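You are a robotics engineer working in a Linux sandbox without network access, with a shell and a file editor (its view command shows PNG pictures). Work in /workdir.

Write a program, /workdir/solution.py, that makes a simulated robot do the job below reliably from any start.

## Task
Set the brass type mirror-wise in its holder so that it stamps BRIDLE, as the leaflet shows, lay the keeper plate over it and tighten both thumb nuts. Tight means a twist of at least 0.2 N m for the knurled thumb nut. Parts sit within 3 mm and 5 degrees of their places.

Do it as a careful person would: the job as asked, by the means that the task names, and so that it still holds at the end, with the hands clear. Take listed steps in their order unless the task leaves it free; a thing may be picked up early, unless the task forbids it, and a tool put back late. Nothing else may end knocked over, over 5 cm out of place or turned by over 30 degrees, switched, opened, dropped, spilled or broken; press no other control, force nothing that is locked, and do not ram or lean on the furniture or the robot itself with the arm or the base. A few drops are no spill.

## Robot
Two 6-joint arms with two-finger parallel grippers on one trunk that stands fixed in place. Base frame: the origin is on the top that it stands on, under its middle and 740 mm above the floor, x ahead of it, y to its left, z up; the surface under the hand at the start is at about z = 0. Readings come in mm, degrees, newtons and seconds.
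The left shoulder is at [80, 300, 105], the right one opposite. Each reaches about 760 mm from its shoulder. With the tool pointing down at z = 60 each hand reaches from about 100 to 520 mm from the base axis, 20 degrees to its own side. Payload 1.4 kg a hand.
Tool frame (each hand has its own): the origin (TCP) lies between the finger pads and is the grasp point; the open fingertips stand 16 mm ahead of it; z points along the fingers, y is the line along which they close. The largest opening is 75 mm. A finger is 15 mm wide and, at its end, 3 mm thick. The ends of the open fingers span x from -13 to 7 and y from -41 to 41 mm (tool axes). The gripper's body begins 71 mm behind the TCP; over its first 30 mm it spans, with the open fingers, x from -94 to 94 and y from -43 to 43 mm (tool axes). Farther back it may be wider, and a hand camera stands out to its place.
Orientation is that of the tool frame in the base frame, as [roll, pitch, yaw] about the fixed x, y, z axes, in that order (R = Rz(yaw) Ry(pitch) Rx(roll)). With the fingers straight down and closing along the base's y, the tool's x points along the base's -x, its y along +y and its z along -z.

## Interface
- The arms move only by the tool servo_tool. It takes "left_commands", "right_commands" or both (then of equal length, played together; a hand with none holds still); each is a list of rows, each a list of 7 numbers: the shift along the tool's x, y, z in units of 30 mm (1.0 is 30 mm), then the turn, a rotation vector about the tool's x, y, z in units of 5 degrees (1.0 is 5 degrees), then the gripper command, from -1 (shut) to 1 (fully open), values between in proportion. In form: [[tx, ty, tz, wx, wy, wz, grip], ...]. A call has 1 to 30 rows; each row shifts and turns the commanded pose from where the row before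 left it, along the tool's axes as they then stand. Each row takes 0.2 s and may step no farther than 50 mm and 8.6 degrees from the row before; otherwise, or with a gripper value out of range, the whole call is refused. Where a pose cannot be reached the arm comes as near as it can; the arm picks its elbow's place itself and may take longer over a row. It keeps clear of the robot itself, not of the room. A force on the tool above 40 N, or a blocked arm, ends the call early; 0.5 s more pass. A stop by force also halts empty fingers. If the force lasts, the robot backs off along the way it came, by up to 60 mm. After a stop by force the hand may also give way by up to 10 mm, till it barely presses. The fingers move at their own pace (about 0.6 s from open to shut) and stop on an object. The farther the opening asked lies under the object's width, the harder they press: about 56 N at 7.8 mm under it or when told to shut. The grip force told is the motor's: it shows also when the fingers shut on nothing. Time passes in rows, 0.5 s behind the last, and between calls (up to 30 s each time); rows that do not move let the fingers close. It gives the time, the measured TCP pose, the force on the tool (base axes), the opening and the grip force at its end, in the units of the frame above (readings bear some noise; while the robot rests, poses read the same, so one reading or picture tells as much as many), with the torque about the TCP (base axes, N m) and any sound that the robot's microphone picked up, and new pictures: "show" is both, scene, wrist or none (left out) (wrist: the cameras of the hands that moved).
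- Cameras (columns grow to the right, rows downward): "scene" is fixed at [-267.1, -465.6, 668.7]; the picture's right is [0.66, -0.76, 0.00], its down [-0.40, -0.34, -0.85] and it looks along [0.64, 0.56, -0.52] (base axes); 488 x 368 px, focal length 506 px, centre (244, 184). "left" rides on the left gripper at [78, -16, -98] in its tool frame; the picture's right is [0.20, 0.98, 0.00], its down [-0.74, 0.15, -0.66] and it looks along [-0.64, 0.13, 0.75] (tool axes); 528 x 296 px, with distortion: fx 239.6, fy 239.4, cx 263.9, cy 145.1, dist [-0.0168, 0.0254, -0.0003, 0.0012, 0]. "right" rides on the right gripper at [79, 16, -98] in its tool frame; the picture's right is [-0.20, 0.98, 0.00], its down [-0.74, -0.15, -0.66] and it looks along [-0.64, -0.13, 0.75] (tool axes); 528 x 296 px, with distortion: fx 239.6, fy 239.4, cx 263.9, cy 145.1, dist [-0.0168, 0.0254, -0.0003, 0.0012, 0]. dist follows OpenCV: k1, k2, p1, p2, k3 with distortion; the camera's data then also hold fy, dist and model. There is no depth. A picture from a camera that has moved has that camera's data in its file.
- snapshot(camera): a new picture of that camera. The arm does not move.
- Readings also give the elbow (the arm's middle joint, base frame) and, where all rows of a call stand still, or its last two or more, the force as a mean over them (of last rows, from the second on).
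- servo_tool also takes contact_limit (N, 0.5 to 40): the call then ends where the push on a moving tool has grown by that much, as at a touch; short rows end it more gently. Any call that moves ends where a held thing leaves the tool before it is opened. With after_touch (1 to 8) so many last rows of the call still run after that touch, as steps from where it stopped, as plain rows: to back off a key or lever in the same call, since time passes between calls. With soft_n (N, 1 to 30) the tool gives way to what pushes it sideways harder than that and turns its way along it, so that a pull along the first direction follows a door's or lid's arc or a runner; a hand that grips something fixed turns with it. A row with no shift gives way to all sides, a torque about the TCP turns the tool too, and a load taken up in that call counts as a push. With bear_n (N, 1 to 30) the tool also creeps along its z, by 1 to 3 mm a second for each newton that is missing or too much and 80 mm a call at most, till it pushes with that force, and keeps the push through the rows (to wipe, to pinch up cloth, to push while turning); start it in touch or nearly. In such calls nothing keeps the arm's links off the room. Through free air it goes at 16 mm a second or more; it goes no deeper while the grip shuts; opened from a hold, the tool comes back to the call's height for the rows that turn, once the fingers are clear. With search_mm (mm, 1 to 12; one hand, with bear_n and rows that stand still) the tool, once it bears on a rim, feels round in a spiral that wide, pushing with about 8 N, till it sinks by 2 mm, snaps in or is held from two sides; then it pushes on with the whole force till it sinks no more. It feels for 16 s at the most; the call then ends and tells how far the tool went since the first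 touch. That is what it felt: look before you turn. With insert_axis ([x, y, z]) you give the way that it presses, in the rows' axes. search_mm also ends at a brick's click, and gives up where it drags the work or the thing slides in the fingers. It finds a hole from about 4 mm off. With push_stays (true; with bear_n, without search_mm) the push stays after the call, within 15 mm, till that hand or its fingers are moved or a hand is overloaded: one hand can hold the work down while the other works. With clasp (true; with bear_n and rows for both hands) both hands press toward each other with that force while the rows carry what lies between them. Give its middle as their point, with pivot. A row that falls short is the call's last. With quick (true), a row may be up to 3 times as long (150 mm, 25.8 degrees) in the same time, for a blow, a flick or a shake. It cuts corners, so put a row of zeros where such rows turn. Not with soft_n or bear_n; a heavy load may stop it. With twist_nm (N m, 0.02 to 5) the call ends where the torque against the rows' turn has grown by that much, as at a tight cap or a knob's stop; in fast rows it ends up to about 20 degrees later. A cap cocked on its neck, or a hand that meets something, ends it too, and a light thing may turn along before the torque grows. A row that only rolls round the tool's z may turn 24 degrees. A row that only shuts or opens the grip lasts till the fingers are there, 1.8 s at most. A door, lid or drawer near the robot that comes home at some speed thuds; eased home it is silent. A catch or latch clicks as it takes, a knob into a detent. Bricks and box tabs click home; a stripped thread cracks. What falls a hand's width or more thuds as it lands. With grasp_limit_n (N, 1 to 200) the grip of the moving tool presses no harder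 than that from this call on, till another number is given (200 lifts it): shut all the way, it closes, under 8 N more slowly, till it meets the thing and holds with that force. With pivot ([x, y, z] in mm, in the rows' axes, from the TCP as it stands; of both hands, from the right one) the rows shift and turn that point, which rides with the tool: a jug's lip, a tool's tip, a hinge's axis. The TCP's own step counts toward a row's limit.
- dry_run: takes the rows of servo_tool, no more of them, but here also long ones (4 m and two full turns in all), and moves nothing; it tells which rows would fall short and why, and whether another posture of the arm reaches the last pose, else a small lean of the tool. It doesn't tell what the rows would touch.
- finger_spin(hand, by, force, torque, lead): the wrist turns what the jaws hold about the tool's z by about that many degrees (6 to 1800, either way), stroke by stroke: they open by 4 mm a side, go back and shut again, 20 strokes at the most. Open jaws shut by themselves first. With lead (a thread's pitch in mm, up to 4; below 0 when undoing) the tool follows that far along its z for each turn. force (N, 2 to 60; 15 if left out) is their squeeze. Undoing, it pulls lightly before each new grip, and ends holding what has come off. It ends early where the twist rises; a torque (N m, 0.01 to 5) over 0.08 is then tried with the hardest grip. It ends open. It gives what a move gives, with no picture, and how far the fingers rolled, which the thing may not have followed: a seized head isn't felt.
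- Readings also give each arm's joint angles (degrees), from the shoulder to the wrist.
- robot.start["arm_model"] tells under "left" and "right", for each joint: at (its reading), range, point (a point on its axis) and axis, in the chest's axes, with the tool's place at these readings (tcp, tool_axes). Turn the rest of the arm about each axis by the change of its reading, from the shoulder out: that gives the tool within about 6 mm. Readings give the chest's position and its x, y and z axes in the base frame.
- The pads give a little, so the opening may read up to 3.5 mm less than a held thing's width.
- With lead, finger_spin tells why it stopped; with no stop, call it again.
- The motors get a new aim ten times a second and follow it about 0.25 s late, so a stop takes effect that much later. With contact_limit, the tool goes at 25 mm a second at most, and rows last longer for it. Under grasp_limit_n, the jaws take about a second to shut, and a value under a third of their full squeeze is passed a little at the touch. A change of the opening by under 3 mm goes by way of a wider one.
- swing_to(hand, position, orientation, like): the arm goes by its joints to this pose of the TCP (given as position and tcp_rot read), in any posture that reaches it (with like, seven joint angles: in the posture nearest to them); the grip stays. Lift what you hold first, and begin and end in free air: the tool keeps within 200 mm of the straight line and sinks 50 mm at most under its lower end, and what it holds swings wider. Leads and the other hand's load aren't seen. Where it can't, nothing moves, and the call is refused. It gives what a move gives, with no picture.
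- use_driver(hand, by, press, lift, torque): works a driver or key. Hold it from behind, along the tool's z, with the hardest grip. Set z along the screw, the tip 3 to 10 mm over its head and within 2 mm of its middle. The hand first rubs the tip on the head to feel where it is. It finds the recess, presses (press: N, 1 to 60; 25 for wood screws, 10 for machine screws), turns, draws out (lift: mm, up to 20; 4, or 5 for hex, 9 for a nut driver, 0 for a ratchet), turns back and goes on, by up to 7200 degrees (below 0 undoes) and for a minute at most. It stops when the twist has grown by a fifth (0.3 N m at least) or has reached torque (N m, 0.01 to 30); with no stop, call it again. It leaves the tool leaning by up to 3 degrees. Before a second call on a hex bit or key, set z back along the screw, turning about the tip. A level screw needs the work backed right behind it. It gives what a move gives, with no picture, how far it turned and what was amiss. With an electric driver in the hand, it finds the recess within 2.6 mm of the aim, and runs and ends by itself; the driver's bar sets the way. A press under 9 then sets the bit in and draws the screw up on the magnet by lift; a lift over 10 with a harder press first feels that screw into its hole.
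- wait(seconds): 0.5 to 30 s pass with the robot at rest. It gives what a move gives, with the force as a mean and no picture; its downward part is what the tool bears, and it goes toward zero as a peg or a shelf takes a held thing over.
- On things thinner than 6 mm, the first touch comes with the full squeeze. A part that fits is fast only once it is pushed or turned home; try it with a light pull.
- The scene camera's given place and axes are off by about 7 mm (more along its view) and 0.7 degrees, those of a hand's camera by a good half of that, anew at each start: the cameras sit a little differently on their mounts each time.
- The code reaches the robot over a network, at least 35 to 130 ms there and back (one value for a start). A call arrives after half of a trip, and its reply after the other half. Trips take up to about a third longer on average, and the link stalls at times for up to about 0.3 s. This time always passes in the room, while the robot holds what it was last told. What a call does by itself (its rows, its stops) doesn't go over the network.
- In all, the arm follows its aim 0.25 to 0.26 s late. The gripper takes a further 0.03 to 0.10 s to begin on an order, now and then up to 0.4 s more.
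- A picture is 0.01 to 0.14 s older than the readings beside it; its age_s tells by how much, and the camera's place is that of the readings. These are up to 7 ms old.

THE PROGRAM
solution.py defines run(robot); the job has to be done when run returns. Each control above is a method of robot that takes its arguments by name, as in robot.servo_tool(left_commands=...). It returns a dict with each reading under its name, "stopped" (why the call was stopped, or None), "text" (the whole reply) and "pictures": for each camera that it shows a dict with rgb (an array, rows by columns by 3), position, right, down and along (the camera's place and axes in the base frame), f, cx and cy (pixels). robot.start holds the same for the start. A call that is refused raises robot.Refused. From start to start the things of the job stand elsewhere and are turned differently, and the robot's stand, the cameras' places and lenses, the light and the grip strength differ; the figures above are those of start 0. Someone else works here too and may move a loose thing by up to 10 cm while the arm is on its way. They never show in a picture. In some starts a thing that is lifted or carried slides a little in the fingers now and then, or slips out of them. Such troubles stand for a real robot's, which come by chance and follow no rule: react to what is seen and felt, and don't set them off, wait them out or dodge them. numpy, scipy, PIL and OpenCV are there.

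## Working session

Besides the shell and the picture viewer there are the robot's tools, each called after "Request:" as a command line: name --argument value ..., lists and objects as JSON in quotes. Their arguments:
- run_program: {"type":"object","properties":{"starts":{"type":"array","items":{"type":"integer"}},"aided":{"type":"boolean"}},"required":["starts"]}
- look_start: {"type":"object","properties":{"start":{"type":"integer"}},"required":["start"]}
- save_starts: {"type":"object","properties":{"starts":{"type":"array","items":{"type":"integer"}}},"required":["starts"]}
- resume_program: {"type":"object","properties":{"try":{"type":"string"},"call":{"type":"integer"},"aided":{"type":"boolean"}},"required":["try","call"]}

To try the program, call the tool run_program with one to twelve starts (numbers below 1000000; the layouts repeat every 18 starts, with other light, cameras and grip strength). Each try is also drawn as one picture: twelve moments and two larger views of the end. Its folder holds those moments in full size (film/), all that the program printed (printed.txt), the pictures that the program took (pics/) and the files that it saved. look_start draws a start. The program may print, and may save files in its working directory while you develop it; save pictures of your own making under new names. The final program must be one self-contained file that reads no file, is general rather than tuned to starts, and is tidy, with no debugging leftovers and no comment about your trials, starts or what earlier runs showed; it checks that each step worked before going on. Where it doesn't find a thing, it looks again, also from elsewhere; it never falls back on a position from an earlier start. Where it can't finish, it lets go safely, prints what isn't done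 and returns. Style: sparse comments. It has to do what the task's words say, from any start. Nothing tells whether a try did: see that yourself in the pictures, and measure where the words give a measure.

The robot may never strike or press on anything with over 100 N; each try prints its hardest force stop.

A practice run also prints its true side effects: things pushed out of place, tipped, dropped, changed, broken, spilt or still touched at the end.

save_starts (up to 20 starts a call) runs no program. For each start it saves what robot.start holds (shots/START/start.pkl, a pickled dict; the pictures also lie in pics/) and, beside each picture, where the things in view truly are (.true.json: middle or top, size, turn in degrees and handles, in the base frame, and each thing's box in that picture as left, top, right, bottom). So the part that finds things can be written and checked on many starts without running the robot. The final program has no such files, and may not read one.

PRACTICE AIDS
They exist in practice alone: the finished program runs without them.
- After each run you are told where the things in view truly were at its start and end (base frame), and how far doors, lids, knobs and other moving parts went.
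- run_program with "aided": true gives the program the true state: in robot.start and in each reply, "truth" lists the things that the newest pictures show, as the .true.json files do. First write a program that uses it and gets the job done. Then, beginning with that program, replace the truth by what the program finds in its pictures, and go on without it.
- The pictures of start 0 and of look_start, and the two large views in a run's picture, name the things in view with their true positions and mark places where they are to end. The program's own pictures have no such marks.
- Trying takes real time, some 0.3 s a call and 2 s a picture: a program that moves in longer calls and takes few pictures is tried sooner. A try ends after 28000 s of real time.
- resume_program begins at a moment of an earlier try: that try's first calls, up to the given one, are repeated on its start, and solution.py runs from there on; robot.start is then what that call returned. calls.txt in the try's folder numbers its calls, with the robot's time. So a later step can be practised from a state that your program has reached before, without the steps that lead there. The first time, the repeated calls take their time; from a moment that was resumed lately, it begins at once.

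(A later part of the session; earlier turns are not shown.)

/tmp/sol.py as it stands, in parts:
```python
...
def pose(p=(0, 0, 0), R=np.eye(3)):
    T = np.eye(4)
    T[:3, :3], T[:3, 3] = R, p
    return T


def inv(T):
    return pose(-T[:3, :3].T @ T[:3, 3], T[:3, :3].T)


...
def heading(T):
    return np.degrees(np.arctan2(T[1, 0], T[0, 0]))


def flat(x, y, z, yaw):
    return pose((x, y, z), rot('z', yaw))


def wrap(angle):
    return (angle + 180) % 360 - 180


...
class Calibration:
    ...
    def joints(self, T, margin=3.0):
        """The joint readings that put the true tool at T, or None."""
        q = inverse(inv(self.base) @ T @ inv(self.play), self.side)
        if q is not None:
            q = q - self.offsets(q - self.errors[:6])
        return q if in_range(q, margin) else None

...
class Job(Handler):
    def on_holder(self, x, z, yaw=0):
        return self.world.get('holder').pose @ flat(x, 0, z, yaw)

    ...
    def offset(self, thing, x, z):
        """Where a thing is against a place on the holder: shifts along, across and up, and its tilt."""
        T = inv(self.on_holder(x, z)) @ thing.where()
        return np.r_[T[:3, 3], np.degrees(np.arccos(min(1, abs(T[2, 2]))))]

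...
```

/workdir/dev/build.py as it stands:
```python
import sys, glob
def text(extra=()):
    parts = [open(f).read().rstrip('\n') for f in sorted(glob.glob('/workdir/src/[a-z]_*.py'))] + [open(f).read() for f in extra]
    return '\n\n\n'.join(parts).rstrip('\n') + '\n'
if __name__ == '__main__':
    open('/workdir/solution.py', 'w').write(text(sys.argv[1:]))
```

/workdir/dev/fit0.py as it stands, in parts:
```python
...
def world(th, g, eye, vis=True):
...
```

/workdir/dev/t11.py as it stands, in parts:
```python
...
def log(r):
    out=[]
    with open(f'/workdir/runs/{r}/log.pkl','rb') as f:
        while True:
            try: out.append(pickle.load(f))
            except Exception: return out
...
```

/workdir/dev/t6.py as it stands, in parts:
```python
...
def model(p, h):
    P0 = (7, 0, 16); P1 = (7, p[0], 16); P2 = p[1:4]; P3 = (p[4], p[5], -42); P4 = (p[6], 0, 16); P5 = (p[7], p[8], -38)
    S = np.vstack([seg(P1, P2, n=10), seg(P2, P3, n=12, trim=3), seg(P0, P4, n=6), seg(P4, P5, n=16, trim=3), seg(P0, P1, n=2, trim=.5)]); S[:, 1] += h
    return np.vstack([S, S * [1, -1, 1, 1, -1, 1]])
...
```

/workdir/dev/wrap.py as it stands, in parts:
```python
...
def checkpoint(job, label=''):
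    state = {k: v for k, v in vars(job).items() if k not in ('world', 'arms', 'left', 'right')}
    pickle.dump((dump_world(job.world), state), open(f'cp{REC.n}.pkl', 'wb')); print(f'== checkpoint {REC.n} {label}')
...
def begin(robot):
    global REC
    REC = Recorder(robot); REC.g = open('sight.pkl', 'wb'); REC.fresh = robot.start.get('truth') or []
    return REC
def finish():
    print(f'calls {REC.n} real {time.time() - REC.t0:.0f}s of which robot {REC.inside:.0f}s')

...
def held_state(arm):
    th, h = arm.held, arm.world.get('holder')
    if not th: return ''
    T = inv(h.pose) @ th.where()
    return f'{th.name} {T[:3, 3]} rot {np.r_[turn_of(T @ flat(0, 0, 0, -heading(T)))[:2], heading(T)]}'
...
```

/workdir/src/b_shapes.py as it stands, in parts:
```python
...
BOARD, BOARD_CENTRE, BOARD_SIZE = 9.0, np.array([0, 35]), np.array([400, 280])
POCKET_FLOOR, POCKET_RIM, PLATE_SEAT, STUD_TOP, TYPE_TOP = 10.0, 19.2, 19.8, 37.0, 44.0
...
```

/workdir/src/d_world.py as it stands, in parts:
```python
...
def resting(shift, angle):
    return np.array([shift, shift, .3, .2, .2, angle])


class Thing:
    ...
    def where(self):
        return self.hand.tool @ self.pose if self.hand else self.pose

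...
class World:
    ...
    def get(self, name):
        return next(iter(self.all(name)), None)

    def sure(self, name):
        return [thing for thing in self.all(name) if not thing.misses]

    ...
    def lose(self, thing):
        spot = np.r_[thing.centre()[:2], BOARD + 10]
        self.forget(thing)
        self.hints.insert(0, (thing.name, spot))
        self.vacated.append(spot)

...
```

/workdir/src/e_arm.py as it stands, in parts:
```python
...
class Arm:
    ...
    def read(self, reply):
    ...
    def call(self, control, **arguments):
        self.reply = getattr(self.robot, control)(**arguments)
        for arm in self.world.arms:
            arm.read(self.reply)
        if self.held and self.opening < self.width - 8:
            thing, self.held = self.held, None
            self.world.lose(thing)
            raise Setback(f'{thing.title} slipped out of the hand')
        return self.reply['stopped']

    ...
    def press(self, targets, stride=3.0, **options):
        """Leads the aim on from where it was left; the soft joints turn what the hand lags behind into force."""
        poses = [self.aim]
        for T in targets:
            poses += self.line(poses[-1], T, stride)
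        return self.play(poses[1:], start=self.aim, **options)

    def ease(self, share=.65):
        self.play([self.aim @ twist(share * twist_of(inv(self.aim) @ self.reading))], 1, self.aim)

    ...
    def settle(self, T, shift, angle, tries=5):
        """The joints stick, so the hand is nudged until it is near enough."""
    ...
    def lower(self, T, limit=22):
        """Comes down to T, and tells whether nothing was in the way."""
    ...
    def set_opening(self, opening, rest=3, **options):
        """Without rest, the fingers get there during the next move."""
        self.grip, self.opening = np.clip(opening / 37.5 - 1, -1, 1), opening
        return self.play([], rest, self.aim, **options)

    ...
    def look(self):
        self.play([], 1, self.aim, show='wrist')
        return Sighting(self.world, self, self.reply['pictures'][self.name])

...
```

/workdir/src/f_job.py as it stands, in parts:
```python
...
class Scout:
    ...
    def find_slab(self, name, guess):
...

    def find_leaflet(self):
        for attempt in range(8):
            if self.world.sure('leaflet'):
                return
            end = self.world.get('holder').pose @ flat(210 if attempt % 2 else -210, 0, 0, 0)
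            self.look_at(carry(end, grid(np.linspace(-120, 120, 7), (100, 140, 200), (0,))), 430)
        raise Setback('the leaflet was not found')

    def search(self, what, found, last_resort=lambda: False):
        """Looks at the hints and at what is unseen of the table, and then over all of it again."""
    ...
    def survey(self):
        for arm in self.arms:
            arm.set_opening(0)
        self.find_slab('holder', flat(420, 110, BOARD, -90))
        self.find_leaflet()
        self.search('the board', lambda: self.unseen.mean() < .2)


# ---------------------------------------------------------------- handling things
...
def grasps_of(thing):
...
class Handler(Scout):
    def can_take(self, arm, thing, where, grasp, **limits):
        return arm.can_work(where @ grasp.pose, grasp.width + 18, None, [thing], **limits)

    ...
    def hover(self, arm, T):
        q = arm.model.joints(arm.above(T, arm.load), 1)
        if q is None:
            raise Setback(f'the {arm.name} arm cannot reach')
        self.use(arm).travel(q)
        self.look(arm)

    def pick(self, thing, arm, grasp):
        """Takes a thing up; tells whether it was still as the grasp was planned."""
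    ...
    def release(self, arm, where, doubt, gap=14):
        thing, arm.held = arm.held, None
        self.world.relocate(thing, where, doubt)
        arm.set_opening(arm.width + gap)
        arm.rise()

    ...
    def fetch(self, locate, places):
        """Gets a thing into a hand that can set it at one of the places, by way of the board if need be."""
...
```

```bash
cd /workdir; grep -v '^    \[.*move' runs/012_start2/printed.txt | cut -c1-230 | tail -n +11 | head -150
```

```text
  [22] pic 11 l 0.5s  hints [('block', [318.0, -219.0])]
== checkpoint 22 
[22] choose_grasp 
   (choose_grasp computed 3s)
[22] pick B left at [ 427.92 -113.45] grasp [-24. -24. -88.] cost 35
  [24] pic 12 l 0.5s holder 1.7,2.5,-0.8,-0 | leaflet@586,86,-90 | I -0.3,1.5,-0.0,-0 | nut -0.6,0.9,-0.2,0 | E 1.5,1.5,-0.1,-0 | B 0.2,1.5,-0.1,-1 hints [('block', [318.0, -219.0])]
[32] set_aside [370. 160.] 150
  [34] pic 13 l 0.5s holder 1.7,2.6,-0.8,-0 | leaflet@586,86,-90 | R 1.8,3.9,-0.1,0 | B* 2.3,3.7,-0.7,0 hints [('block', [318.0, -219.0])]
[45] choose_grasp 
[45] pick B left at [379.86 162.64] grasp [ 8. -8. 90.] cost 15
  [47] pic 14 l 0.5s holder 2.0,2.7,-0.8,-0 | leaflet@585,86,-90 | E 2.0,1.8,-0.3,-0 | B 1.7,3.6,-0.1,-1 hints [('block', [318.0, -219.0])]
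Trying again: the B block slipped out of the hand.
   [53] stopped: stopped in row 1 (left hand): the held thing left the tool; the commanded pose is now the measured one
Trying again: the left arm was stopped: stopped in row 1 (left hand): the held thing left the tool; the commanded pose is now the measured one.
  [55] pic 15 l 0.3s holder 1.9,2.8,-0.8,-0 | L 0.8,3.5,-0.1,0 | E 1.8,1.9,-0.3,-0 hints [('block', [318.0, -219.0])]
  [57] pic 16 l 0.3s nut -0.1,0.3,-0.3,0
  [59] pic 17 l 0.6s holder 1.7,2.9,-0.7,-0 | L 1.0,3.5,-0.2,0 | E 1.6,2.0,-0.3,-0 | plate 2.3,3.8,-0.4,-1 | B 1.9,2.8,-0.1,-1
[59] choose_grasp 
[59] pick B left at [377.86 169.85] grasp [ 8. -8. 90.] cost 15
  [61] pic 18 l 0.3s holder 1.8,2.8,-0.8,-0 | leaflet@585,86,-90 | E 1.7,2.0,-0.3,-0 | plate 2.1,3.9,-0.4,-1 | B 1.6,3.0,-0.2,-1
  [69] pic 19 l 0.3s holder 1.7,2.8,-0.8,-0 | leaflet@584,86,-90 | E 1.6,2.0,-0.3,-0 | B* 1.8,2.7,-0.5,-1
  [72] pic 20 l 0.3s holder 1.7,2.8,-0.8,-0 | leaflet@584,86,-90 | B* 1.5,2.3,-0.8,-0
    [73] press -> B [51.    0.62 10.81] rot [1.02 0.17 0.06] F [ 1.6 -0.1 -0.9] M [0.04 0.03 0.01] 
    [74] press -> B [53.85 -0.97 11.09] rot [-0.29  1.82  0.1 ] F [-2.2  3.8 -0.9] M [-0.03  0.04 -0.04] 
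  [78] pic 21 l 0.3s holder 1.8,2.5,-0.8,-0 | leaflet@584,86,-90 | E 1.7,1.8,-0.3,-0 | B 1.4,1.7,-0.3,-0
== checkpoint 78 B
{'B': array([ 0.52, -0.08,  0.02,  0.02])}
[78] choose_grasp 
[78] pick R left at [318.22 345.09] grasp [-16.   0. 179.] cost 10
  [80] pic 22 l 0.3s holder 1.8,2.5,-0.7,-0 | P 2.5,4.2,-0.1,-0 | D 3.9,3.9,-0.2,-0 | R 2.2,4.0,-0.0,0 | plate 1.9,3.7,-0.6,-0
  [87] pic 23 l 0.3s holder 1.8,2.4,-0.7,-0 | leaflet@584,86,-90 | L 1.1,3.2,-0.1,0 | E 1.6,1.7,-0.3,-0 | R* 1.9,1.3,0.6,-0 | plate 1.9,3.5,-0.6,-1 | B 1.3,1.7,-0.3,-0
  [90] pic 24 l 0.3s holder 1.8,2.4,-0.8,-0 | leaflet@584,86,-90 | E 1.5,1.7,-0.3,-0 | R* 1.9,2.1,0.7,1 | plate 1.9,3.5,-0.6,-1 | B 1.4,1.8,-0.3,-0
    [93] press -> R [32.24  0.55 10.08] rot [ 0.64  0.23 -0.07] F [-1.   1.  -0.4] M [ 0.   -0.02  0.01] 
    [94] press -> R [34.37 -0.25 10.47] rot [-0.21  1.96  0.33] F [-1.3  4.2 -0.1] M [ 0.   -0.01 -0.07] 
  [98] pic 25 l 0.3s holder 1.6,2.2,-0.8,-0 | leaflet@584,86,-90 | L 1.0,3.1,-0.1,0 | E 1.4,1.5,-0.3,-0 | R 0.8,1.7,-0.3,-0 | plate 1.9,3.3,-0.6,-1 | B 0.4,1.7,-0.3,0
== checkpoint 98 R
{'B': array([0.26, 0.07, 0.05, 0.08]), 'R': array([0.39, 0.35, 0.05, 0.02])}
[98] choose_grasp 
[98] pick I left at [ 444.57 -177.6 ] grasp [  0. -40.   0.] cost 40
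  [100] pic 26 l 0.1s leaflet@584,86,-90 | I -0.4,1.4,-0.0,-0 | nut -0.4,0.1,-0.3,0
  [106] pic 27 l 0.2s holder 1.6,2.2,-0.7,-0 | leaflet@584,86,-90 | I* 1.6,1.7,-0.4,-1 | E 1.4,1.5,-0.3,-0 | R 0.9,1.8,-0.4,-0 | plate 1.8,3.3,-0.6,-1
  [109] pic 28 l 0.2s holder 1.6,2.2,-0.7,-0 | leaflet@584,86,-90 | I* 1.5,2.9,-0.6,0 | E 1.5,1.5,-0.3,-0 | plate 1.8,3.3,-0.6,-1
    [111] press -> I [11.21 -0.09  9.7 ] rot [-0.01 -0.15  0.19] F [-0.2 -0.2  0.9] M [ 0.03  0.03 -0.03] 
    [112] press -> I [13.16 -0.61  9.87] rot [-0.71  1.48  1.32] F [-2.2  5.   0.3] M [-0.06  0.   -0.09] 
  [116] pic 29 l 0.2s holder 1.5,2.1,-0.7,-0 | leaflet@584,86,-90 | I 1.8,1.7,-0.3,-1 | E 1.3,1.4,-0.3,-0 | plate 1.8,3.3,-0.6,-1
== checkpoint 116 I
{'B': array([ 0.27,  0.11, -0.01,  0.06]), 'R': array([ 0.33,  0.43, -0.07,  0.01]), 'I': array([ 0.55,  0.35, -0.02,  0.01])}
[116] choose_grasp 
[116] pick D left at [507.91 457.64] grasp [  0.   0. 180.] cost 0
  [119] pic 30 l 0.2s P 2.6,4.1,-0.1,-0 | D 3.8,3.6,-0.2,0
  [129] pic 31 l 0.3s holder 1.5,2.1,-0.7,-0 | leaflet@583,86,-90 | I 1.9,1.9,-0.3,-1 | T 2.6,3.3,-0.1,-0 | D* 2.2,1.9,-0.3,-0 | R 1.8,1.6,-0.3,-0 | plate 1.8,3.2,-0.6,-1
  [131] pic 32 l 0.2s holder 1.5,2.0,-0.7,-0 | leaflet@583,86,-90 | I 1.9,1.9,-0.2,-1 | D* 1.5,1.2,0.5,-0 | R 1.8,1.6,-0.3,-0 | plate 1.8,3.2,-0.6,-1
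    [133] press -> D [-10.36   0.24   9.47] rot [ 0.44 -0.2  -0.42] F [-4.2  0.8  0.2] M [0.03 0.03 0.03] 
    [134] press -> D [-6.02 -0.3  10.12] rot [-0.22  1.35  0.07] F [-3.   3.7 -0.1] M [-0.06 -0.02 -0.02] 
  [138] pic 33 l 0.3s holder 1.4,2.0,-0.7,-0 | leaflet@583,86,-90 | I 1.8,1.7,-0.3,0 | D 1.7,1.9,-0.3,-0 | R 1.8,1.5,-0.3,-0 | plate 1.7,3.1,-0.6,-1 | B 1.3,1.4,-0.3,0
== checkpoint 138 D
{'B': array([ 0.27,  0.23, -0.03,  0.07]), 'R': array([ 0.38,  0.6 , -0.03,  0.05]), 'I': array([0.33, 0.53, 0.03, 0.08]), 'D': array([0.36, 0.22, 0.03, 0.01])}
[138] choose_grasp 
[138] pick L left at [277.83  51.91] grasp [  0. -40.   0.] cost 40
  [140] pic 34 l 0.5s holder 1.4,1.9,-0.7,-0 | L 0.9,2.8,-0.1,0 | D 1.6,2.1,-0.4,-0 | R 4.6,1.7,-0.3,-0 | plate 1.7,3.0,-0.6,-1 hints [('block', [316.0, -214.0])]
Trying again: the L block slipped out of the hand.
   [145] stopped: stopped in row 1 (left hand): the held thing left the tool; the commanded pose is now the measured one
Trying again: the left arm was stopped: stopped in row 1 (left hand): the held thing left the tool; the commanded pose is now the measured one.
  [147] pic 35 l 0.4s holder 1.4,1.9,-0.8,-0 | I 1.9,1.7,-0.2,0 | D 1.7,2.1,-0.3,-0 | R 3.2,0.8,-0.3,3 | plate 1.7,3.0,-0.6,-1 | B 1.3,1.4,-0.3,0 | L 1.4,3.0,-0.1,-0 hints [('block', [316.0, -214.0])]
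[147] choose_grasp 
[147] pick L left at [277.36  51.  ] grasp [  0. -40.   0.] cost 40
  [149] pic 36 l 0.4s holder 1.4,1.9,-0.7,-0 | I 1.9,1.7,-0.2,0 | D 1.7,2.1,-0.3,-1 | plate 1.7,3.0,-0.6,-1 | L 1.3,3.1,-0.0,-0 hints [('block', [316.0, -214.0])]
  [156] pic 37 l 0.2s holder 1.4,1.9,-0.7,-0 | leaflet@583,85,-90 | D 1.7,2.1,-0.3,-0 | E 1.3,1.2,-0.4,-0 | plate 1.7,3.0,-0.6,-1 | L* 1.8,1.3,-0.2,0 hints [('block', [316.0, -214.0])]
  [159] pic 38 l 0.2s holder 1.4,1.9,-0.7,-0 | leaflet@583,85,-90 | E 1.3,1.2,-0.4,-0 | plate 1.7,3.0,-0.6,-1 | L* 2.1,2.3,-0.6,1 hints [('block', [316.0, -214.0])]
    [161] press -> L [-28.66  -0.06   9.05] rot [ 0.43 -0.65 -0.07] F [-1.4  0.6  0.9] M [ 0.07  0.08 -0.01] 
    [162] press -> L [-25.98  -0.09   8.79] rot [-0.12  1.22  0.97] F [-2.5  4.1  3. ] M [ 0.12  0.   -0.11] 
  [166] pic 39 l 0.2s holder 1.3,1.8,-0.7,-0 | leaflet@583,85,-90 | E 1.3,1.2,-0.4,-0 | plate 1.7,3.0,-0.6,-1 | L 1.9,1.4,-0.3,-1 hints [('block', [316.0, -214.0])]
== checkpoint 166 L
{'B': array([0.21, 0.25, 0.04, 0.09]), 'R': array([0.96, 1.97, 0.04, 0.05]), 'I': array([0.21, 0.55, 0.1 , 0.03]), 'D': array([ 0.03,  0.27, -0.02,  0.07]), 'L': array([ 0.87,  0.39, -0.02,  0.01])}
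[166] choose_grasp 
[166] pick E left at [545.24  31.17] grasp [  0. -40.   0.] cost 40
  [168] pic 40 l 0.1s leaflet@583,85,-90 | E 1.3,1.2,-0.4,-0 hints [('block', [316.0, -214.0])]
  [177] pic 41 l 0.2s holder 1.3,1.8,-0.7,-0 | leaflet@583,85,-90 | E* 1.7,3.4,0.2,-0 | plate 1.6,3.0,-0.6,-1 | L 2.0,1.8,-0.4,-1 hints [('block', [316.0, -214.0])]
  [180] pic 42 l 0.2s holder 1.3,1.7,-0.7,-0 | leaflet@583,85,-90 | E* 1.2,1.5,-0.7,-0 | plate 1.6,3.0,-0.7,-1 hints [('block', [316.0, -214.0])]
    [182] press -> E [-49.38   0.56   9.27] rot [ 0.62 -0.43 -0.12] F [-1.1  0.   1.7] M [0.02 0.03 0.03] 
    [183] press -> E [-51.25   0.97   9.68] rot [ 0.54 -0.36 -0.3 ] F [-0.8 -0.7 -0.2] M [0.04 0.02 0.06] 
  [187] pic 43 l 0.1s holder 1.3,1.8,-0.7,-0 | leaflet@583,85,-90 | E 1.9,2.3,-0.3,1 | plate 1.6,3.0,-0.7,-1 hints [('block', [316.0, -214.0])]
== checkpoint 187 E
{'B': array([0.2 , 0.24, 0.04, 0.1 ]), 'R': array([0.94, 1.99, 0.04, 0.06]), 'I': array([0.2 , 0.55, 0.09, 0.05]), 'D': array([ 0.01,  0.27, -0.03,  0.07]), 'L': array([ 0.49,  0.51, -0.08,  0.03]), 'E': array([0.01, 0.33, 0.02, 0
calls 187 real 885s of which robot 861s
```

```bash
cd /workdir/dev; python3 - <<'E'
from t11 import *
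L=log('012_start2'); A=[];y=[]
for a,b in zip(L[1:],L[2:]):
    dt=b[2]['time_s']-a[2]['time_s']; A.append((1,dt,bool(b[2].get('pictures')))); y.append(b[2]['real']-a[2]['real'])
A=np.array(A,float);y=np.array(y); print(np.linalg.lstsq(A,y,rcond=None)[0], A.sum(0), y.sum())
print(np.c_[A[:,1:],y][::6].T)
E
python3 rp.py 012_start2 2 2 13 34 35 43; nproc; uptime; ps aux --sort=-%cpu | head -5
```

```text
[0.98 2.23 0.23] [186.  308.9  41. ] 882.0984408855438
[[ 1.5   3.6   0.7   0.8   0.8   0.8   0.8   1.2   0.7   5.9   2.7   4.1   1.5   0.8   4.6   0.7   0.7   1.2   0.9   0.8   0.8   3.    1.5   0.7   2.8   1.6   1.7   1.2   2.2   3.4   4.8 ]
 [ 0.    0.    1.    1.    0.    0.    0.    0.    0.    0.    0.    0.    0.    1.    0.    0.    1.    0.    0.    1.    0.    0.    0.    1.    0.    0.    0.    0.    0.    0.    0.  ]
 [ 0.93  7.12  2.36  2.56  1.43  2.18  3.95  5.15  1.5  10.89  5.45  4.23  8.    3.19 13.13  2.34  2.42  4.03  3.12  2.78  1.97  9.05  7.49  2.47  5.74  5.73  4.73  4.25  4.32 10.54 24.65]]
13 holder 1.7,2.6,-0.8,-0 | leaflet@586,86,-90 | R 1.8,3.9,-0.1,0 | B* 2.3,3.7,-0.7,0 hints [('block', [318.0, -219.0])]
34 holder 1.4,1.9,-0.7,-0 | L 0.9,2.8,-0.1,0 | D 1.6,2.1,-0.4,-0 | R 4.6,1.7,-0.3,-0 | plate 1.7,3.0,-0.6,-1 hints [('block', [316.0, -214.0])]
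35 holder 1.4,1.9,-0.8,-0 | I 1.9,1.7,-0.2,0 | D 1.7,2.1,-0.3,-0 | R 3.2,0.8,-0.3,3 | plate 1.7,3.0,-0.6,-1 | B 1.3,1.4,-0.3,0 | L 1.4,3.0,-0.1,-0 hints [('block', [316.0, -214.0])]
43 holder 1.3,1.8,-0.7,-0 | leaflet@583,85,-90 | E 1.9,2.3,-0.3,1 | plate 1.6,3.0,-0.7,-1 hints [('block', [316.0, -214.0])]
2
 15:56:06 up  1:47,  0 users,  load average: 0.11, 0.04, 0.01
USER       PID %CPU %MEM    VSZ   RSS TTY      STAT START   TIME COMMAND
root         1  0.2  0.3  65312 13292 ?        S<Ll 14:08   0:15 /process_api --firecracker-init --addr 0.0.0.0:2024 --max-ws-buffer-size 32768 --block-local-connections --log-vsock-port 5002 --control-vsock-port 5001 --listen-vsock-port 2024 --tcp-readiness-only --auth-required
root      2539  0.2  0.0      0     0 ?        I    15:35   0:02 [kdamond.0]
root      2104  0.0  0.0      0     0 ?        I    15:08   0:00 [kworker/1:0-mm_percpu_wq]
```

View /tmp/m.png

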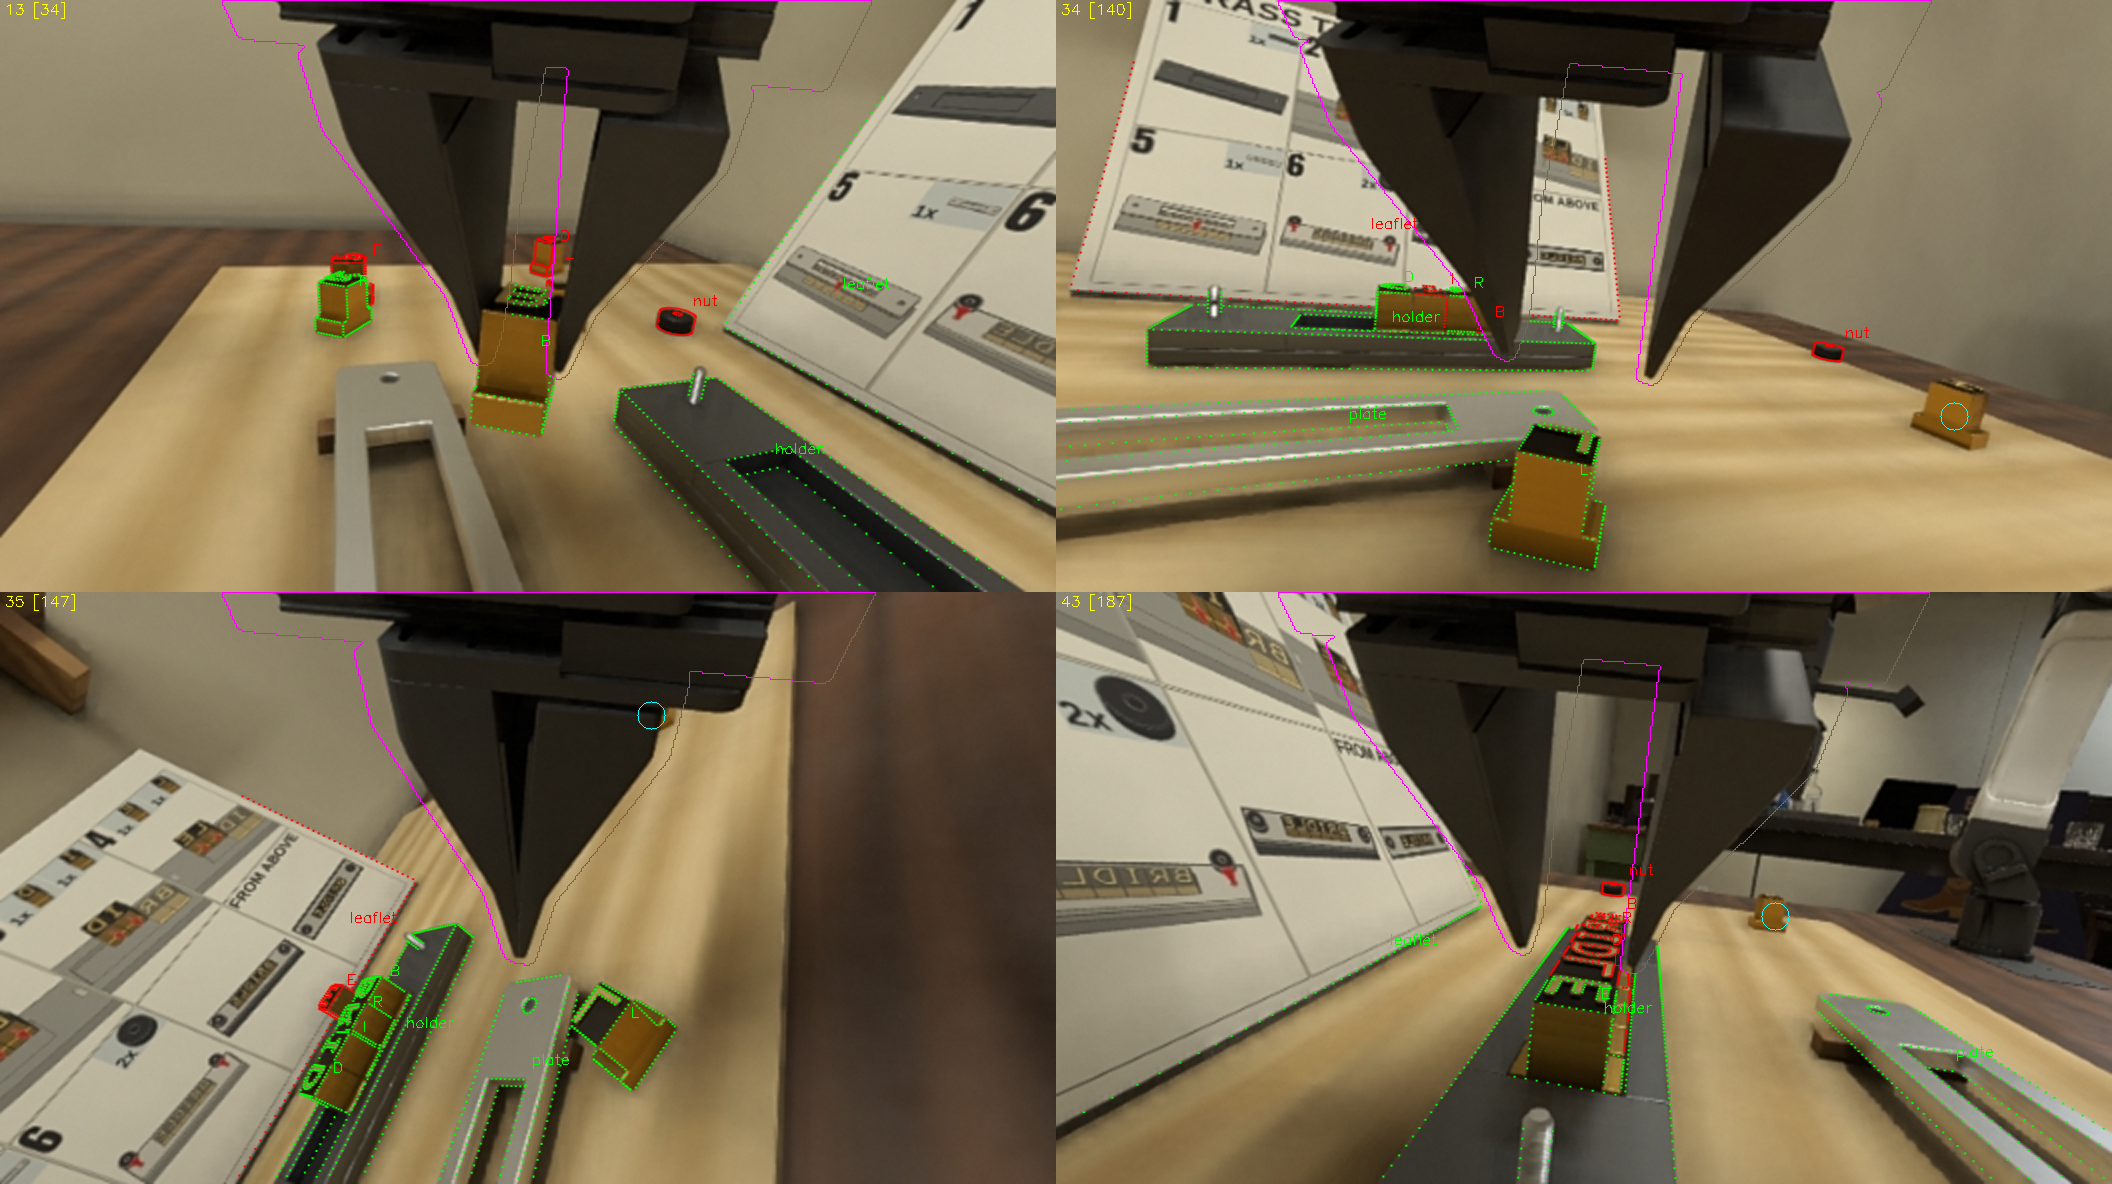

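```bash
cd /workdir; python3 - <<'E'
p='src/f_job.py'; s=open(p).read()
s=s.replace('''        self.find_leaflet()
        self.search('the board', lambda: self.unseen.mean() < .2)
''','''        self.find_leaflet()
        self.find_plate()
        self.search('the board', lambda: self.unseen.mean() < .2)
''')
s=s.replace('''    def find_leaflet(self):
        for attempt''','''    def find_plate(self):
        former = self.world.get('plate')
        return self.find_slab('plate', former.where() if former else self.world.get('holder').pose @ flat(0, -110, 0, 0))

    def find_leaflet(self):
        for attempt''')
open(p,'w').write(s)
p='src/e_arm.py'; s=open(p).read()
s=s.replace('''            self.world.lose(thing)
            raise''','''            self.world.lose(thing)
            self.set_opening(self.width + 8)
            raise''')
open(p,'w').write(s)
E
cat > dev/x5.py <<'E'
def run(robot):
    robot = begin(robot)
    try:
        job = Job(robot)
        for arm in job.arms: arm.set_opening(0)
        job.find_slab('holder', flat(420, 110, BOARD, -90)); job.find_leaflet()
        if job.world.sure('nut') and abs(job.world.get('nut').pose[1, 3] - 207) < 20: nut_test(job)
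        else: plate_test(job)
    except Exception: traceback.print_exc(file=sys.stdout)
    finish()

def nut_test(job):
    arm = job.arms[0]; nut = job.world.get('nut')
    grasp = next(g for g in grasps_of(nut) if job.can_take(arm, nut, nut.pose, g))
    job.pick(nut, arm, grasp)
    h = job.world.get('holder')
    def aim(z, yaw, dx=0, dy=0): return job.on_holder(-100, z) @ flat(dx, dy, 0, yaw) @ inv(nut.pose)
    yaws = [y for y in range(0, 360, 10) if arm.model.joints(aim(37, y), 8) is not None]
    print(yaws); y0 = max(yaws, key=lambda y: arm.model.joints(aim(37, y), 8)[5]); print(y0, arm.model.joints(aim(37, y0)))
    job.hover(arm, aim(37, y0)); arm.lower(aim(STUD_TOP + 8, y0)); job.look(arm); print(held_state(arm), arm.opening); checkpoint(job, 'over stud')
    arm.settle(aim(STUD_TOP + 3, y0), .6, 1, 6); job.look(arm); print(held_state(arm))
    arm.aim = arm.reading
    arm.press([aim(STUD_TOP - 4, y0)]); arm.press([aim(STUD_TOP - 10, y0)]); job.look(arm); print(held_state(arm)); checkpoint(job, 'on stud')
    for k in range(1, 5):
        arm.press([aim(STUD_TOP - 10, y0 - 45 * k + d) for d in (30, 15, 0)], 8); print(arm.reply['text'].split('\n')[-1][:200])
    job.look(arm); print(held_state(arm)); checkpoint(job, 'turned')

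def plate_test(job):
    plate = job.find_plate()
    arm, place = job.fetch(job.find_plate, lambda: [job.on_holder(0, PLATE_SEAT, yaw) for yaw in (0, 180)])
    job.hover(arm, place @ inv(plate.pose)); print(held_state(arm), arm.opening); checkpoint(job, 'hover')
    yaw = wrap(heading(place) - heading(job.on_holder(0, 0)))
    def aim(z, dx=0, dy=0): return job.on_holder(0, z) @ flat(dx, dy, 0, yaw) @ inv(plate.pose)
    arm.settle(aim(TYPE_TOP + 4), 1, .5); job.look(arm); print(held_state(arm))
    arm.settle(aim(STUD_TOP + 3), .6, .3); job.look(arm); print(held_state(arm))
    arm.aim = arm.reading
    arm.press([aim(STUD_TOP - 6)]); arm.press([aim(PLATE_SEAT - 5)]); job.look(arm); print(held_state(arm))
    if job.offset(plate, 0, PLATE_SEAT)[2] < 4:
        arm.ease(); job.release(arm, place, resting(1, .5)); job.look(arm)
E
python3 dev/build.py dev/wrap.py dev/x5.py
```

```text
(no output)
```

Request:
run_program --starts '[0,5,11]' --aided true

```text
start 0: the program ran to its end; ended at 32 s after 17 calls; force stops 0; side effects: none; picture: runs/013_start0/film.png
truly, at the start (base frame, mm): brass letter b block middle [238.0, 26.0, 26.0], turned 53.0 degrees; brass letter r block middle [501.0, 318.0, 26.0], turned -38.0 degrees; brass letter i block middle [412.0, -124.0, 26.0], turned 80.0 degrees; brass letter d block middle [439.0, 458.0, 26.0], turned -64.0 degrees; brass letter l block middle [352.0, 51.0, 26.0], turned 85.0 degrees; brass letter e block middle [355.0, 187.0, 26.0], turned 27.0 degrees; slotted keeper plate middle [285.0, 185.0, 23.0], turned -90.0 degrees; knurled thumb nut middle [478.0, 207.0, 15.0], turned -5.0 degrees; knurled thumb nut middle [438.0, -254.0, 15.0], turned 26.0 degrees; brass letter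 t block middle [410.0, 370.0, 26.0], turned -97.0 degrees; steel type holder middle [415.0, 135.0, 28.0], turned -90.0 degrees; brass type work board middle [450.0, 135.0, 10.0], turned -90.0 degrees; brass letter h block middle [270.0, -170.0, 26.0], turned -84.0 degrees; brass letter p block middle [270.0, 440.0, 26.0], turned -95.0 degrees; brass type leaflet middle [629.0, 135.0, 142.0], turned -90.0 degrees
truly, at the end (base frame, mm): brass letter b block middle [238.0, 26.0, 26.0], turned 53.0 degrees; brass letter r block middle [501.0, 318.0, 26.0], turned -38.0 degrees; brass letter d block middle [439.0, 458.0, 26.0], turned -64.0 degrees; brass letter l block middle [352.0, 51.0, 26.0], turned 84.0 degrees; brass letter e block middle [355.0, 187.0, 26.0], turned 27.0 degrees; slotted keeper plate middle [285.0, 185.0, 23.0], turned -90.0 degrees; knurled thumb nut middle [415.0, 235.0, 49.0], turned -4.0 degrees; knurled thumb nut middle [438.0, -254.0, 15.0], turned 26.0 degrees; steel type holder middle [415.0, 135.0, 28.0], turned -90.0 degrees; brass type work board middle [450.0, 135.0, 10.0], turned -90.0 degrees; brass letter t block middle [410.0, 370.0, 26.0], turned -97.0 degrees; brass type leaflet middle [629.0, 135.0, 142.0], turned -90.0 degrees; brass letter p block middle [270.0, 440.0, 26.0], turned -95.0 degrees
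  [0] pic 1 l 1.0s 
  [0] pic 2 r 0.5s 
  [5] pic 3 r 1.3s holder 0.9,-2.2,-0.5,1 | leaflet@534,135,-90 | E 0.0,-2.7,-0.1,1 | L 1.5,-2.8,-0.1,0 | nut -0.2,-1.7,-0.2,0 hints [('block', [493.0, 310.0])]
[5] pick nut left at [477.8  205.35] grasp [ 0.  0. 90.] cost 0
  [8] pic 4 l 0.6s holder 0.7,-2.0,-0.5,1 | E -0.1,-2.9,-0.1,1 | nut 0.2,-1.3,-0.3,0 hints [('block', [490.0, 310.0]), ('block', [439.0, 435.0])]
    [9] move [-0.37 -1.18 -1.11 -0.56 -2.06  0.9 ] -> [ 1.6  -0.88  5.56 -0.31 -0.95 -0.21] F [1.2 0.2 0.7] 
    [10] move [ 1.6  -0.88  5.56 -0.31 -0.95 -0.21] -> [-0.55 -0.48  0.05 -0.21  0.05  0.18] F [ 1.3  0.  -0.1] 
    [11] move [ -0.55  -0.48 -47.5   -0.21   0.05   0.18] -> [-3.03 -0.   -7.63 -0.03  0.86 -0.03] F [-1.   0.4  0. ] {'contact_limit': 22}
    [12] move [ -3.03  -0.   -12.63  -0.03   0.86  -0.03] -> [ 0.89  0.66  1.07  0.09 -0.04  0.07] F [-0.3  0.4 -0.3] 
    [14] move [ 0.    0.   55.18  0.    0.    0.  ] -> [ 0.81  0.42  7.77 -0.09 -0.7   0.11] F [-1.3  0.2 -0.8] 
    [15] move [0.   0.   7.91 0.   0.   0.  ] -> [-1.28 -0.37 -0.94  0.1   0.2  -0.11] F [-0.2 -0.2 -0.5] 
[0, 10, 20, 30, 40, 50, 60, 70, 80, 90, 100, 240, 250, 260, 270, 280, 290, 300, 310, 320, 330, 340, 350]
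100 [  3.98  15.35 101.2   60.57  89.77 105.73]
Traceback (most recent call last):
  File "solution.py", line 1716, in run
    if job.world.sure('nut') and abs(job.world.get('nut').pose[1, 3] - 207) < 20: nut_test(job)
                                                                                  ~~~~~~~~^^^^^
  File "solution.py", line 1729, in nut_test
    job.hover(arm, aim(37, y0)); arm.lower(aim(STUD_TOP + 8, y0)); job.look(arm); print(held_state(arm), arm.opening); checkpoint(job, 'over stud')
    ~~~~~~~~~^^^^^^^^^^^^^^^^^^
  File "solution.py", line 1458, in hover
    self.use(arm).travel(q)
    ~~~~~~~~~~~~~~~~~~~~^^^
  File "solution.py", line 1147, in travel
    if self.play(self.poses_along(path), 1):
       ~~~~~~~~~^^^^^^^^^^^^^^^^^^^^^^^^^^^
  File "solution.py", line 1117, in play
    if self.call('servo_tool', **{self.name + '_commands': rows[first:first + 30]}, **wanted):
       ~~~~~~~~~^^^^^^^^^^^^^^^^^^^^^^^^^^^^^^^^^^^^^^^^^^^^^^^^^^^^^^^^^^^^^^^^^^^^^^^^^^^^^
  File "solution.py", line 1129, in call
    raise Setback(f'{thing.title} slipped out of the hand')
<run_path>.Setback: the nut slipped out of the hand
calls 17 real 58s of which robot 55s

start 5: the program ran to its end; ended at 14 s after 7 calls; force stops 0; side effects: none; picture: runs/013_start5/film.png
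truly, at the start (base frame, mm): brass letter r block middle [236.0, 286.0, 26.0], turned 111.0 degrees; brass letter i block middle [543.0, -122.0, 26.0], turned -143.0 degrees; brass letter d block middle [550.0, 258.0, 26.0], turned 58.0 degrees; brass letter l block middle [464.0, -310.0, 26.0], turned 50.0 degrees; brass letter e block middle [271.0, 88.0, 26.0], turned 141.0 degrees; slotted keeper plate middle [335.0, 135.0, 23.0], turned -90.0 degrees; knurled thumb nut middle [438.0, 252.0, 15.0], turned 159.0 degrees; knurled thumb nut middle [398.0, 61.0, 15.0], turned -14.0 degrees; brass letter t block middle [460.0, 320.0, 26.0], turned -97.0 degrees; brass letter p block middle [320.0, 390.0, 26.0], turned -95.0 degrees; steel type holder middle [465.0, 85.0, 28.0], turned -90.0 degrees; brass type work board middle [500.0, 85.0, 10.0], turned -90.0 degrees; brass type leaflet middle [679.0, 85.0, 142.0], turned -90.0 degrees
truly, at the end (base frame, mm): brass letter b block middle [267.0, -209.0, 26.0], turned -97.0 degrees; brass letter r block middle [236.0, 286.0, 26.0], turned 111.0 degrees; brass letter i block middle [543.0, -122.0, 26.0], turned -143.0 degrees; brass letter d block middle [550.0, 258.0, 26.0], turned 58.0 degrees; brass letter l block middle [464.0, -310.0, 26.0], turned 50.0 degrees; brass letter e block middle [271.0, 88.0, 26.0], turned 141.0 degrees; slotted keeper plate middle [335.0, 135.0, 23.0], turned -90.0 degrees; knurled thumb nut middle [438.0, 252.0, 15.0], turned 159.0 degrees; knurled thumb nut middle [398.0, 61.0, 15.0], turned -14.0 degrees; brass letter p block middle [320.0, 390.0, 26.0], turned -95.0 degrees; brass letter t block middle [460.0, 320.0, 26.0], turned -97.0 degrees; steel type holder middle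 [465.0, 85.0, 28.0], turned -90.0 degrees; brass type work board middle [500.0, 85.0, 10.0], turned -90.0 degrees; brass letter h block middle [320.0, -220.0, 26.0], turned -84.0 degrees; brass type leaflet middle [679.0, 85.0, 142.0], turned -90.0 degrees
  [0] pic 1 l 0.5s 
  [0] pic 2 r 0.5s 
  [5] pic 3 r 1.5s holder -13.9,5.2,-0.5,-1 | leaflet@566,96,-94 | nut -14.6,5.6,-0.2,0 | nut -11.4,7.2,-0.2,0 hints [('block', [445.0, 325.0]), ('block', [529.0, 260.0])]
  [7] pic 4 r 0.7s holder -12.1,5.7,-0.6,0 | nut -12.4,5.1,-0.2,0 | plate -12.3,4.7,-0.5,0 | E -12.1,4.1,-0.1,0 hints [('block', [445.0, 325.0]), ('block', [529.0, 260.0])]
[7] choose_grasp 
Traceback (most recent call last):
  File "solution.py", line 1717, in run
    else: plate_test(job)
          ~~~~~~~~~~^^^^^
  File "solution.py", line 1739, in plate_test
    arm, place = job.fetch(job.find_plate, lambda: [job.on_holder(0, PLATE_SEAT, yaw) for yaw in (0, 180)])
                 ~~~~~~~~~^^^^^^^^^^^^^^^^^^^^^^^^^^^^^^^^^^^^^^^^^^^^^^^^^^^^^^^^^^^^^^^^^^^^^^^^^^^^^^^^^
  File "solution.py", line 1532, in fetch
    if not thing.hand and not self.pick(thing, *self.choose_grasp(thing, places())):
                                                ~~~~~~~~~~~~~~~~~^^^^^^^^^^^^^^^^^
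  File "solution.py", line 1688, in g
    print(f'[{REC.n}] {name}', show(*a, **k)); t = time.time() - REC.inside; r = f(self, *a, **k); t = time.time() - REC.inside - t
                                                                                 ~^^^^^^^^^^^^^^^
  File "solution.py", line 1452, in choose_grasp
    raise Setback(f'no hand can take {thing.title}')
<run_path>.Setback: no hand can take the plate
calls 7 real 21s of which robot 18s

start 11: the program ran to its end; ended at 14 s after 7 calls; force stops 0; side effects: none; picture: runs/013_start11/film.png
truly, at the start (base frame, mm): brass letter b block middle [444.0, -163.0, 26.0], turned 152.0 degrees; brass letter r block middle [344.0, 444.0, 26.0], turned -129.0 degrees; brass letter i block middle [151.0, 36.0, 26.0], turned 22.0 degrees; brass letter d block middle [277.0, 501.0, 26.0], turned 106.0 degrees; brass letter l block middle [274.0, -249.0, 26.0], turned -147.0 degrees; brass letter e block middle [223.0, 345.0, 26.0], turned -171.0 degrees; slotted keeper plate middle [235.0, 185.0, 23.0], turned -90.0 degrees; knurled thumb nut middle [182.0, 210.0, 15.0], turned 172.0 degrees; knurled thumb nut middle [132.0, -70.0, 15.0], turned 79.0 degrees; brass letter t block middle [360.0, 370.0, 26.0], turned -97.0 degrees; steel type holder middle [365.0, 135.0, 28.0], turned -90.0 degrees; brass type work board middle [400.0, 135.0, 10.0], turned -90.0 degrees; brass type leaflet middle [579.0, 135.0, 142.0], turned -90.0 degrees; brass letter p block middle [220.0, 440.0, 26.0], turned -95.0 degrees; coiled belt strap middle [647.0, 276.0, 446.0], turned -113.0 degrees; coiled belt strap middle [647.0, 182.0, 443.0], turned -46.0 degrees
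truly, at the end (base frame, mm): brass letter b block middle [444.0, -163.0, 26.0], turned 152.0 degrees; brass letter r block middle [344.0, 444.0, 26.0], turned -129.0 degrees; brass letter i block middle [151.0, 36.0, 26.0], turned 22.0 degrees; brass letter d block middle [277.0, 501.0, 26.0], turned 106.0 degrees; brass letter l block middle [274.0, -249.0, 26.0], turned -147.0 degrees; brass letter e block middle [223.0, 345.0, 26.0], turned -171.0 degrees; slotted keeper plate middle [235.0, 185.0, 23.0], turned -90.0 degrees; knurled thumb nut middle [182.0, 210.0, 15.0], turned 172.0 degrees; knurled thumb nut middle [132.0, -70.0, 15.0], turned 79.0 degrees; brass letter p block middle [220.0, 440.0, 26.0], turned -95.0 degrees; brass letter t block middle [360.0, 370.0, 26.0], turned -97.0 degrees; steel type holder middle [365.0, 135.0, 28.0], turned -90.0 degrees; brass type work board middle [400.0, 135.0, 10.0], turned -90.0 degrees; brass letter h block middle [220.0, -170.0, 26.0], turned -84.0 degrees; brass type leaflet middle [579.0, 135.0, 142.0], turned -90.0 degrees
  [0] pic 1 l 0.9s 
  [0] pic 2 r 0.5s 
  [5] pic 3 r 1.0s holder 7.8,-5.8,-0.5,-4 | leaflet@511,428,-95
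  [7] pic 4 r 0.7s holder 14.8,-6.1,-0.5,-2 | plate 16.2,-0.8,-0.5,-2 | nut 16.8,1.9,-0.2,0 hints [('block', [448.0, -174.0]), ('block', [243.0, 344.0])]
[7] choose_grasp 
Traceback (most recent call last):
  File "solution.py", line 1717, in run
    else: plate_test(job)
          ~~~~~~~~~~^^^^^
  File "solution.py", line 1739, in plate_test
    arm, place = job.fetch(job.find_plate, lambda: [job.on_holder(0, PLATE_SEAT, yaw) for yaw in (0, 180)])
                 ~~~~~~~~~^^^^^^^^^^^^^^^^^^^^^^^^^^^^^^^^^^^^^^^^^^^^^^^^^^^^^^^^^^^^^^^^^^^^^^^^^^^^^^^^^
  File "solution.py", line 1532, in fetch
    if not thing.hand and not self.pick(thing, *self.choose_grasp(thing, places())):
                                                ~~~~~~~~~~~~~~~~~^^^^^^^^^^^^^^^^^
  File "solution.py", line 1688, in g
    print(f'[{REC.n}] {name}', show(*a, **k)); t = time.time() - REC.inside; r = f(self, *a, **k); t = time.time() - REC.inside - t
                                                                                 ~^^^^^^^^^^^^^^^
  File "solution.py", line 1442, in choose_grasp
    raise Setback(f'no hand can reach the place of {thing.title}')
<run_path>.Setback: no hand can reach the place of the plate
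calls 7 real 21s of which robot 18s
```

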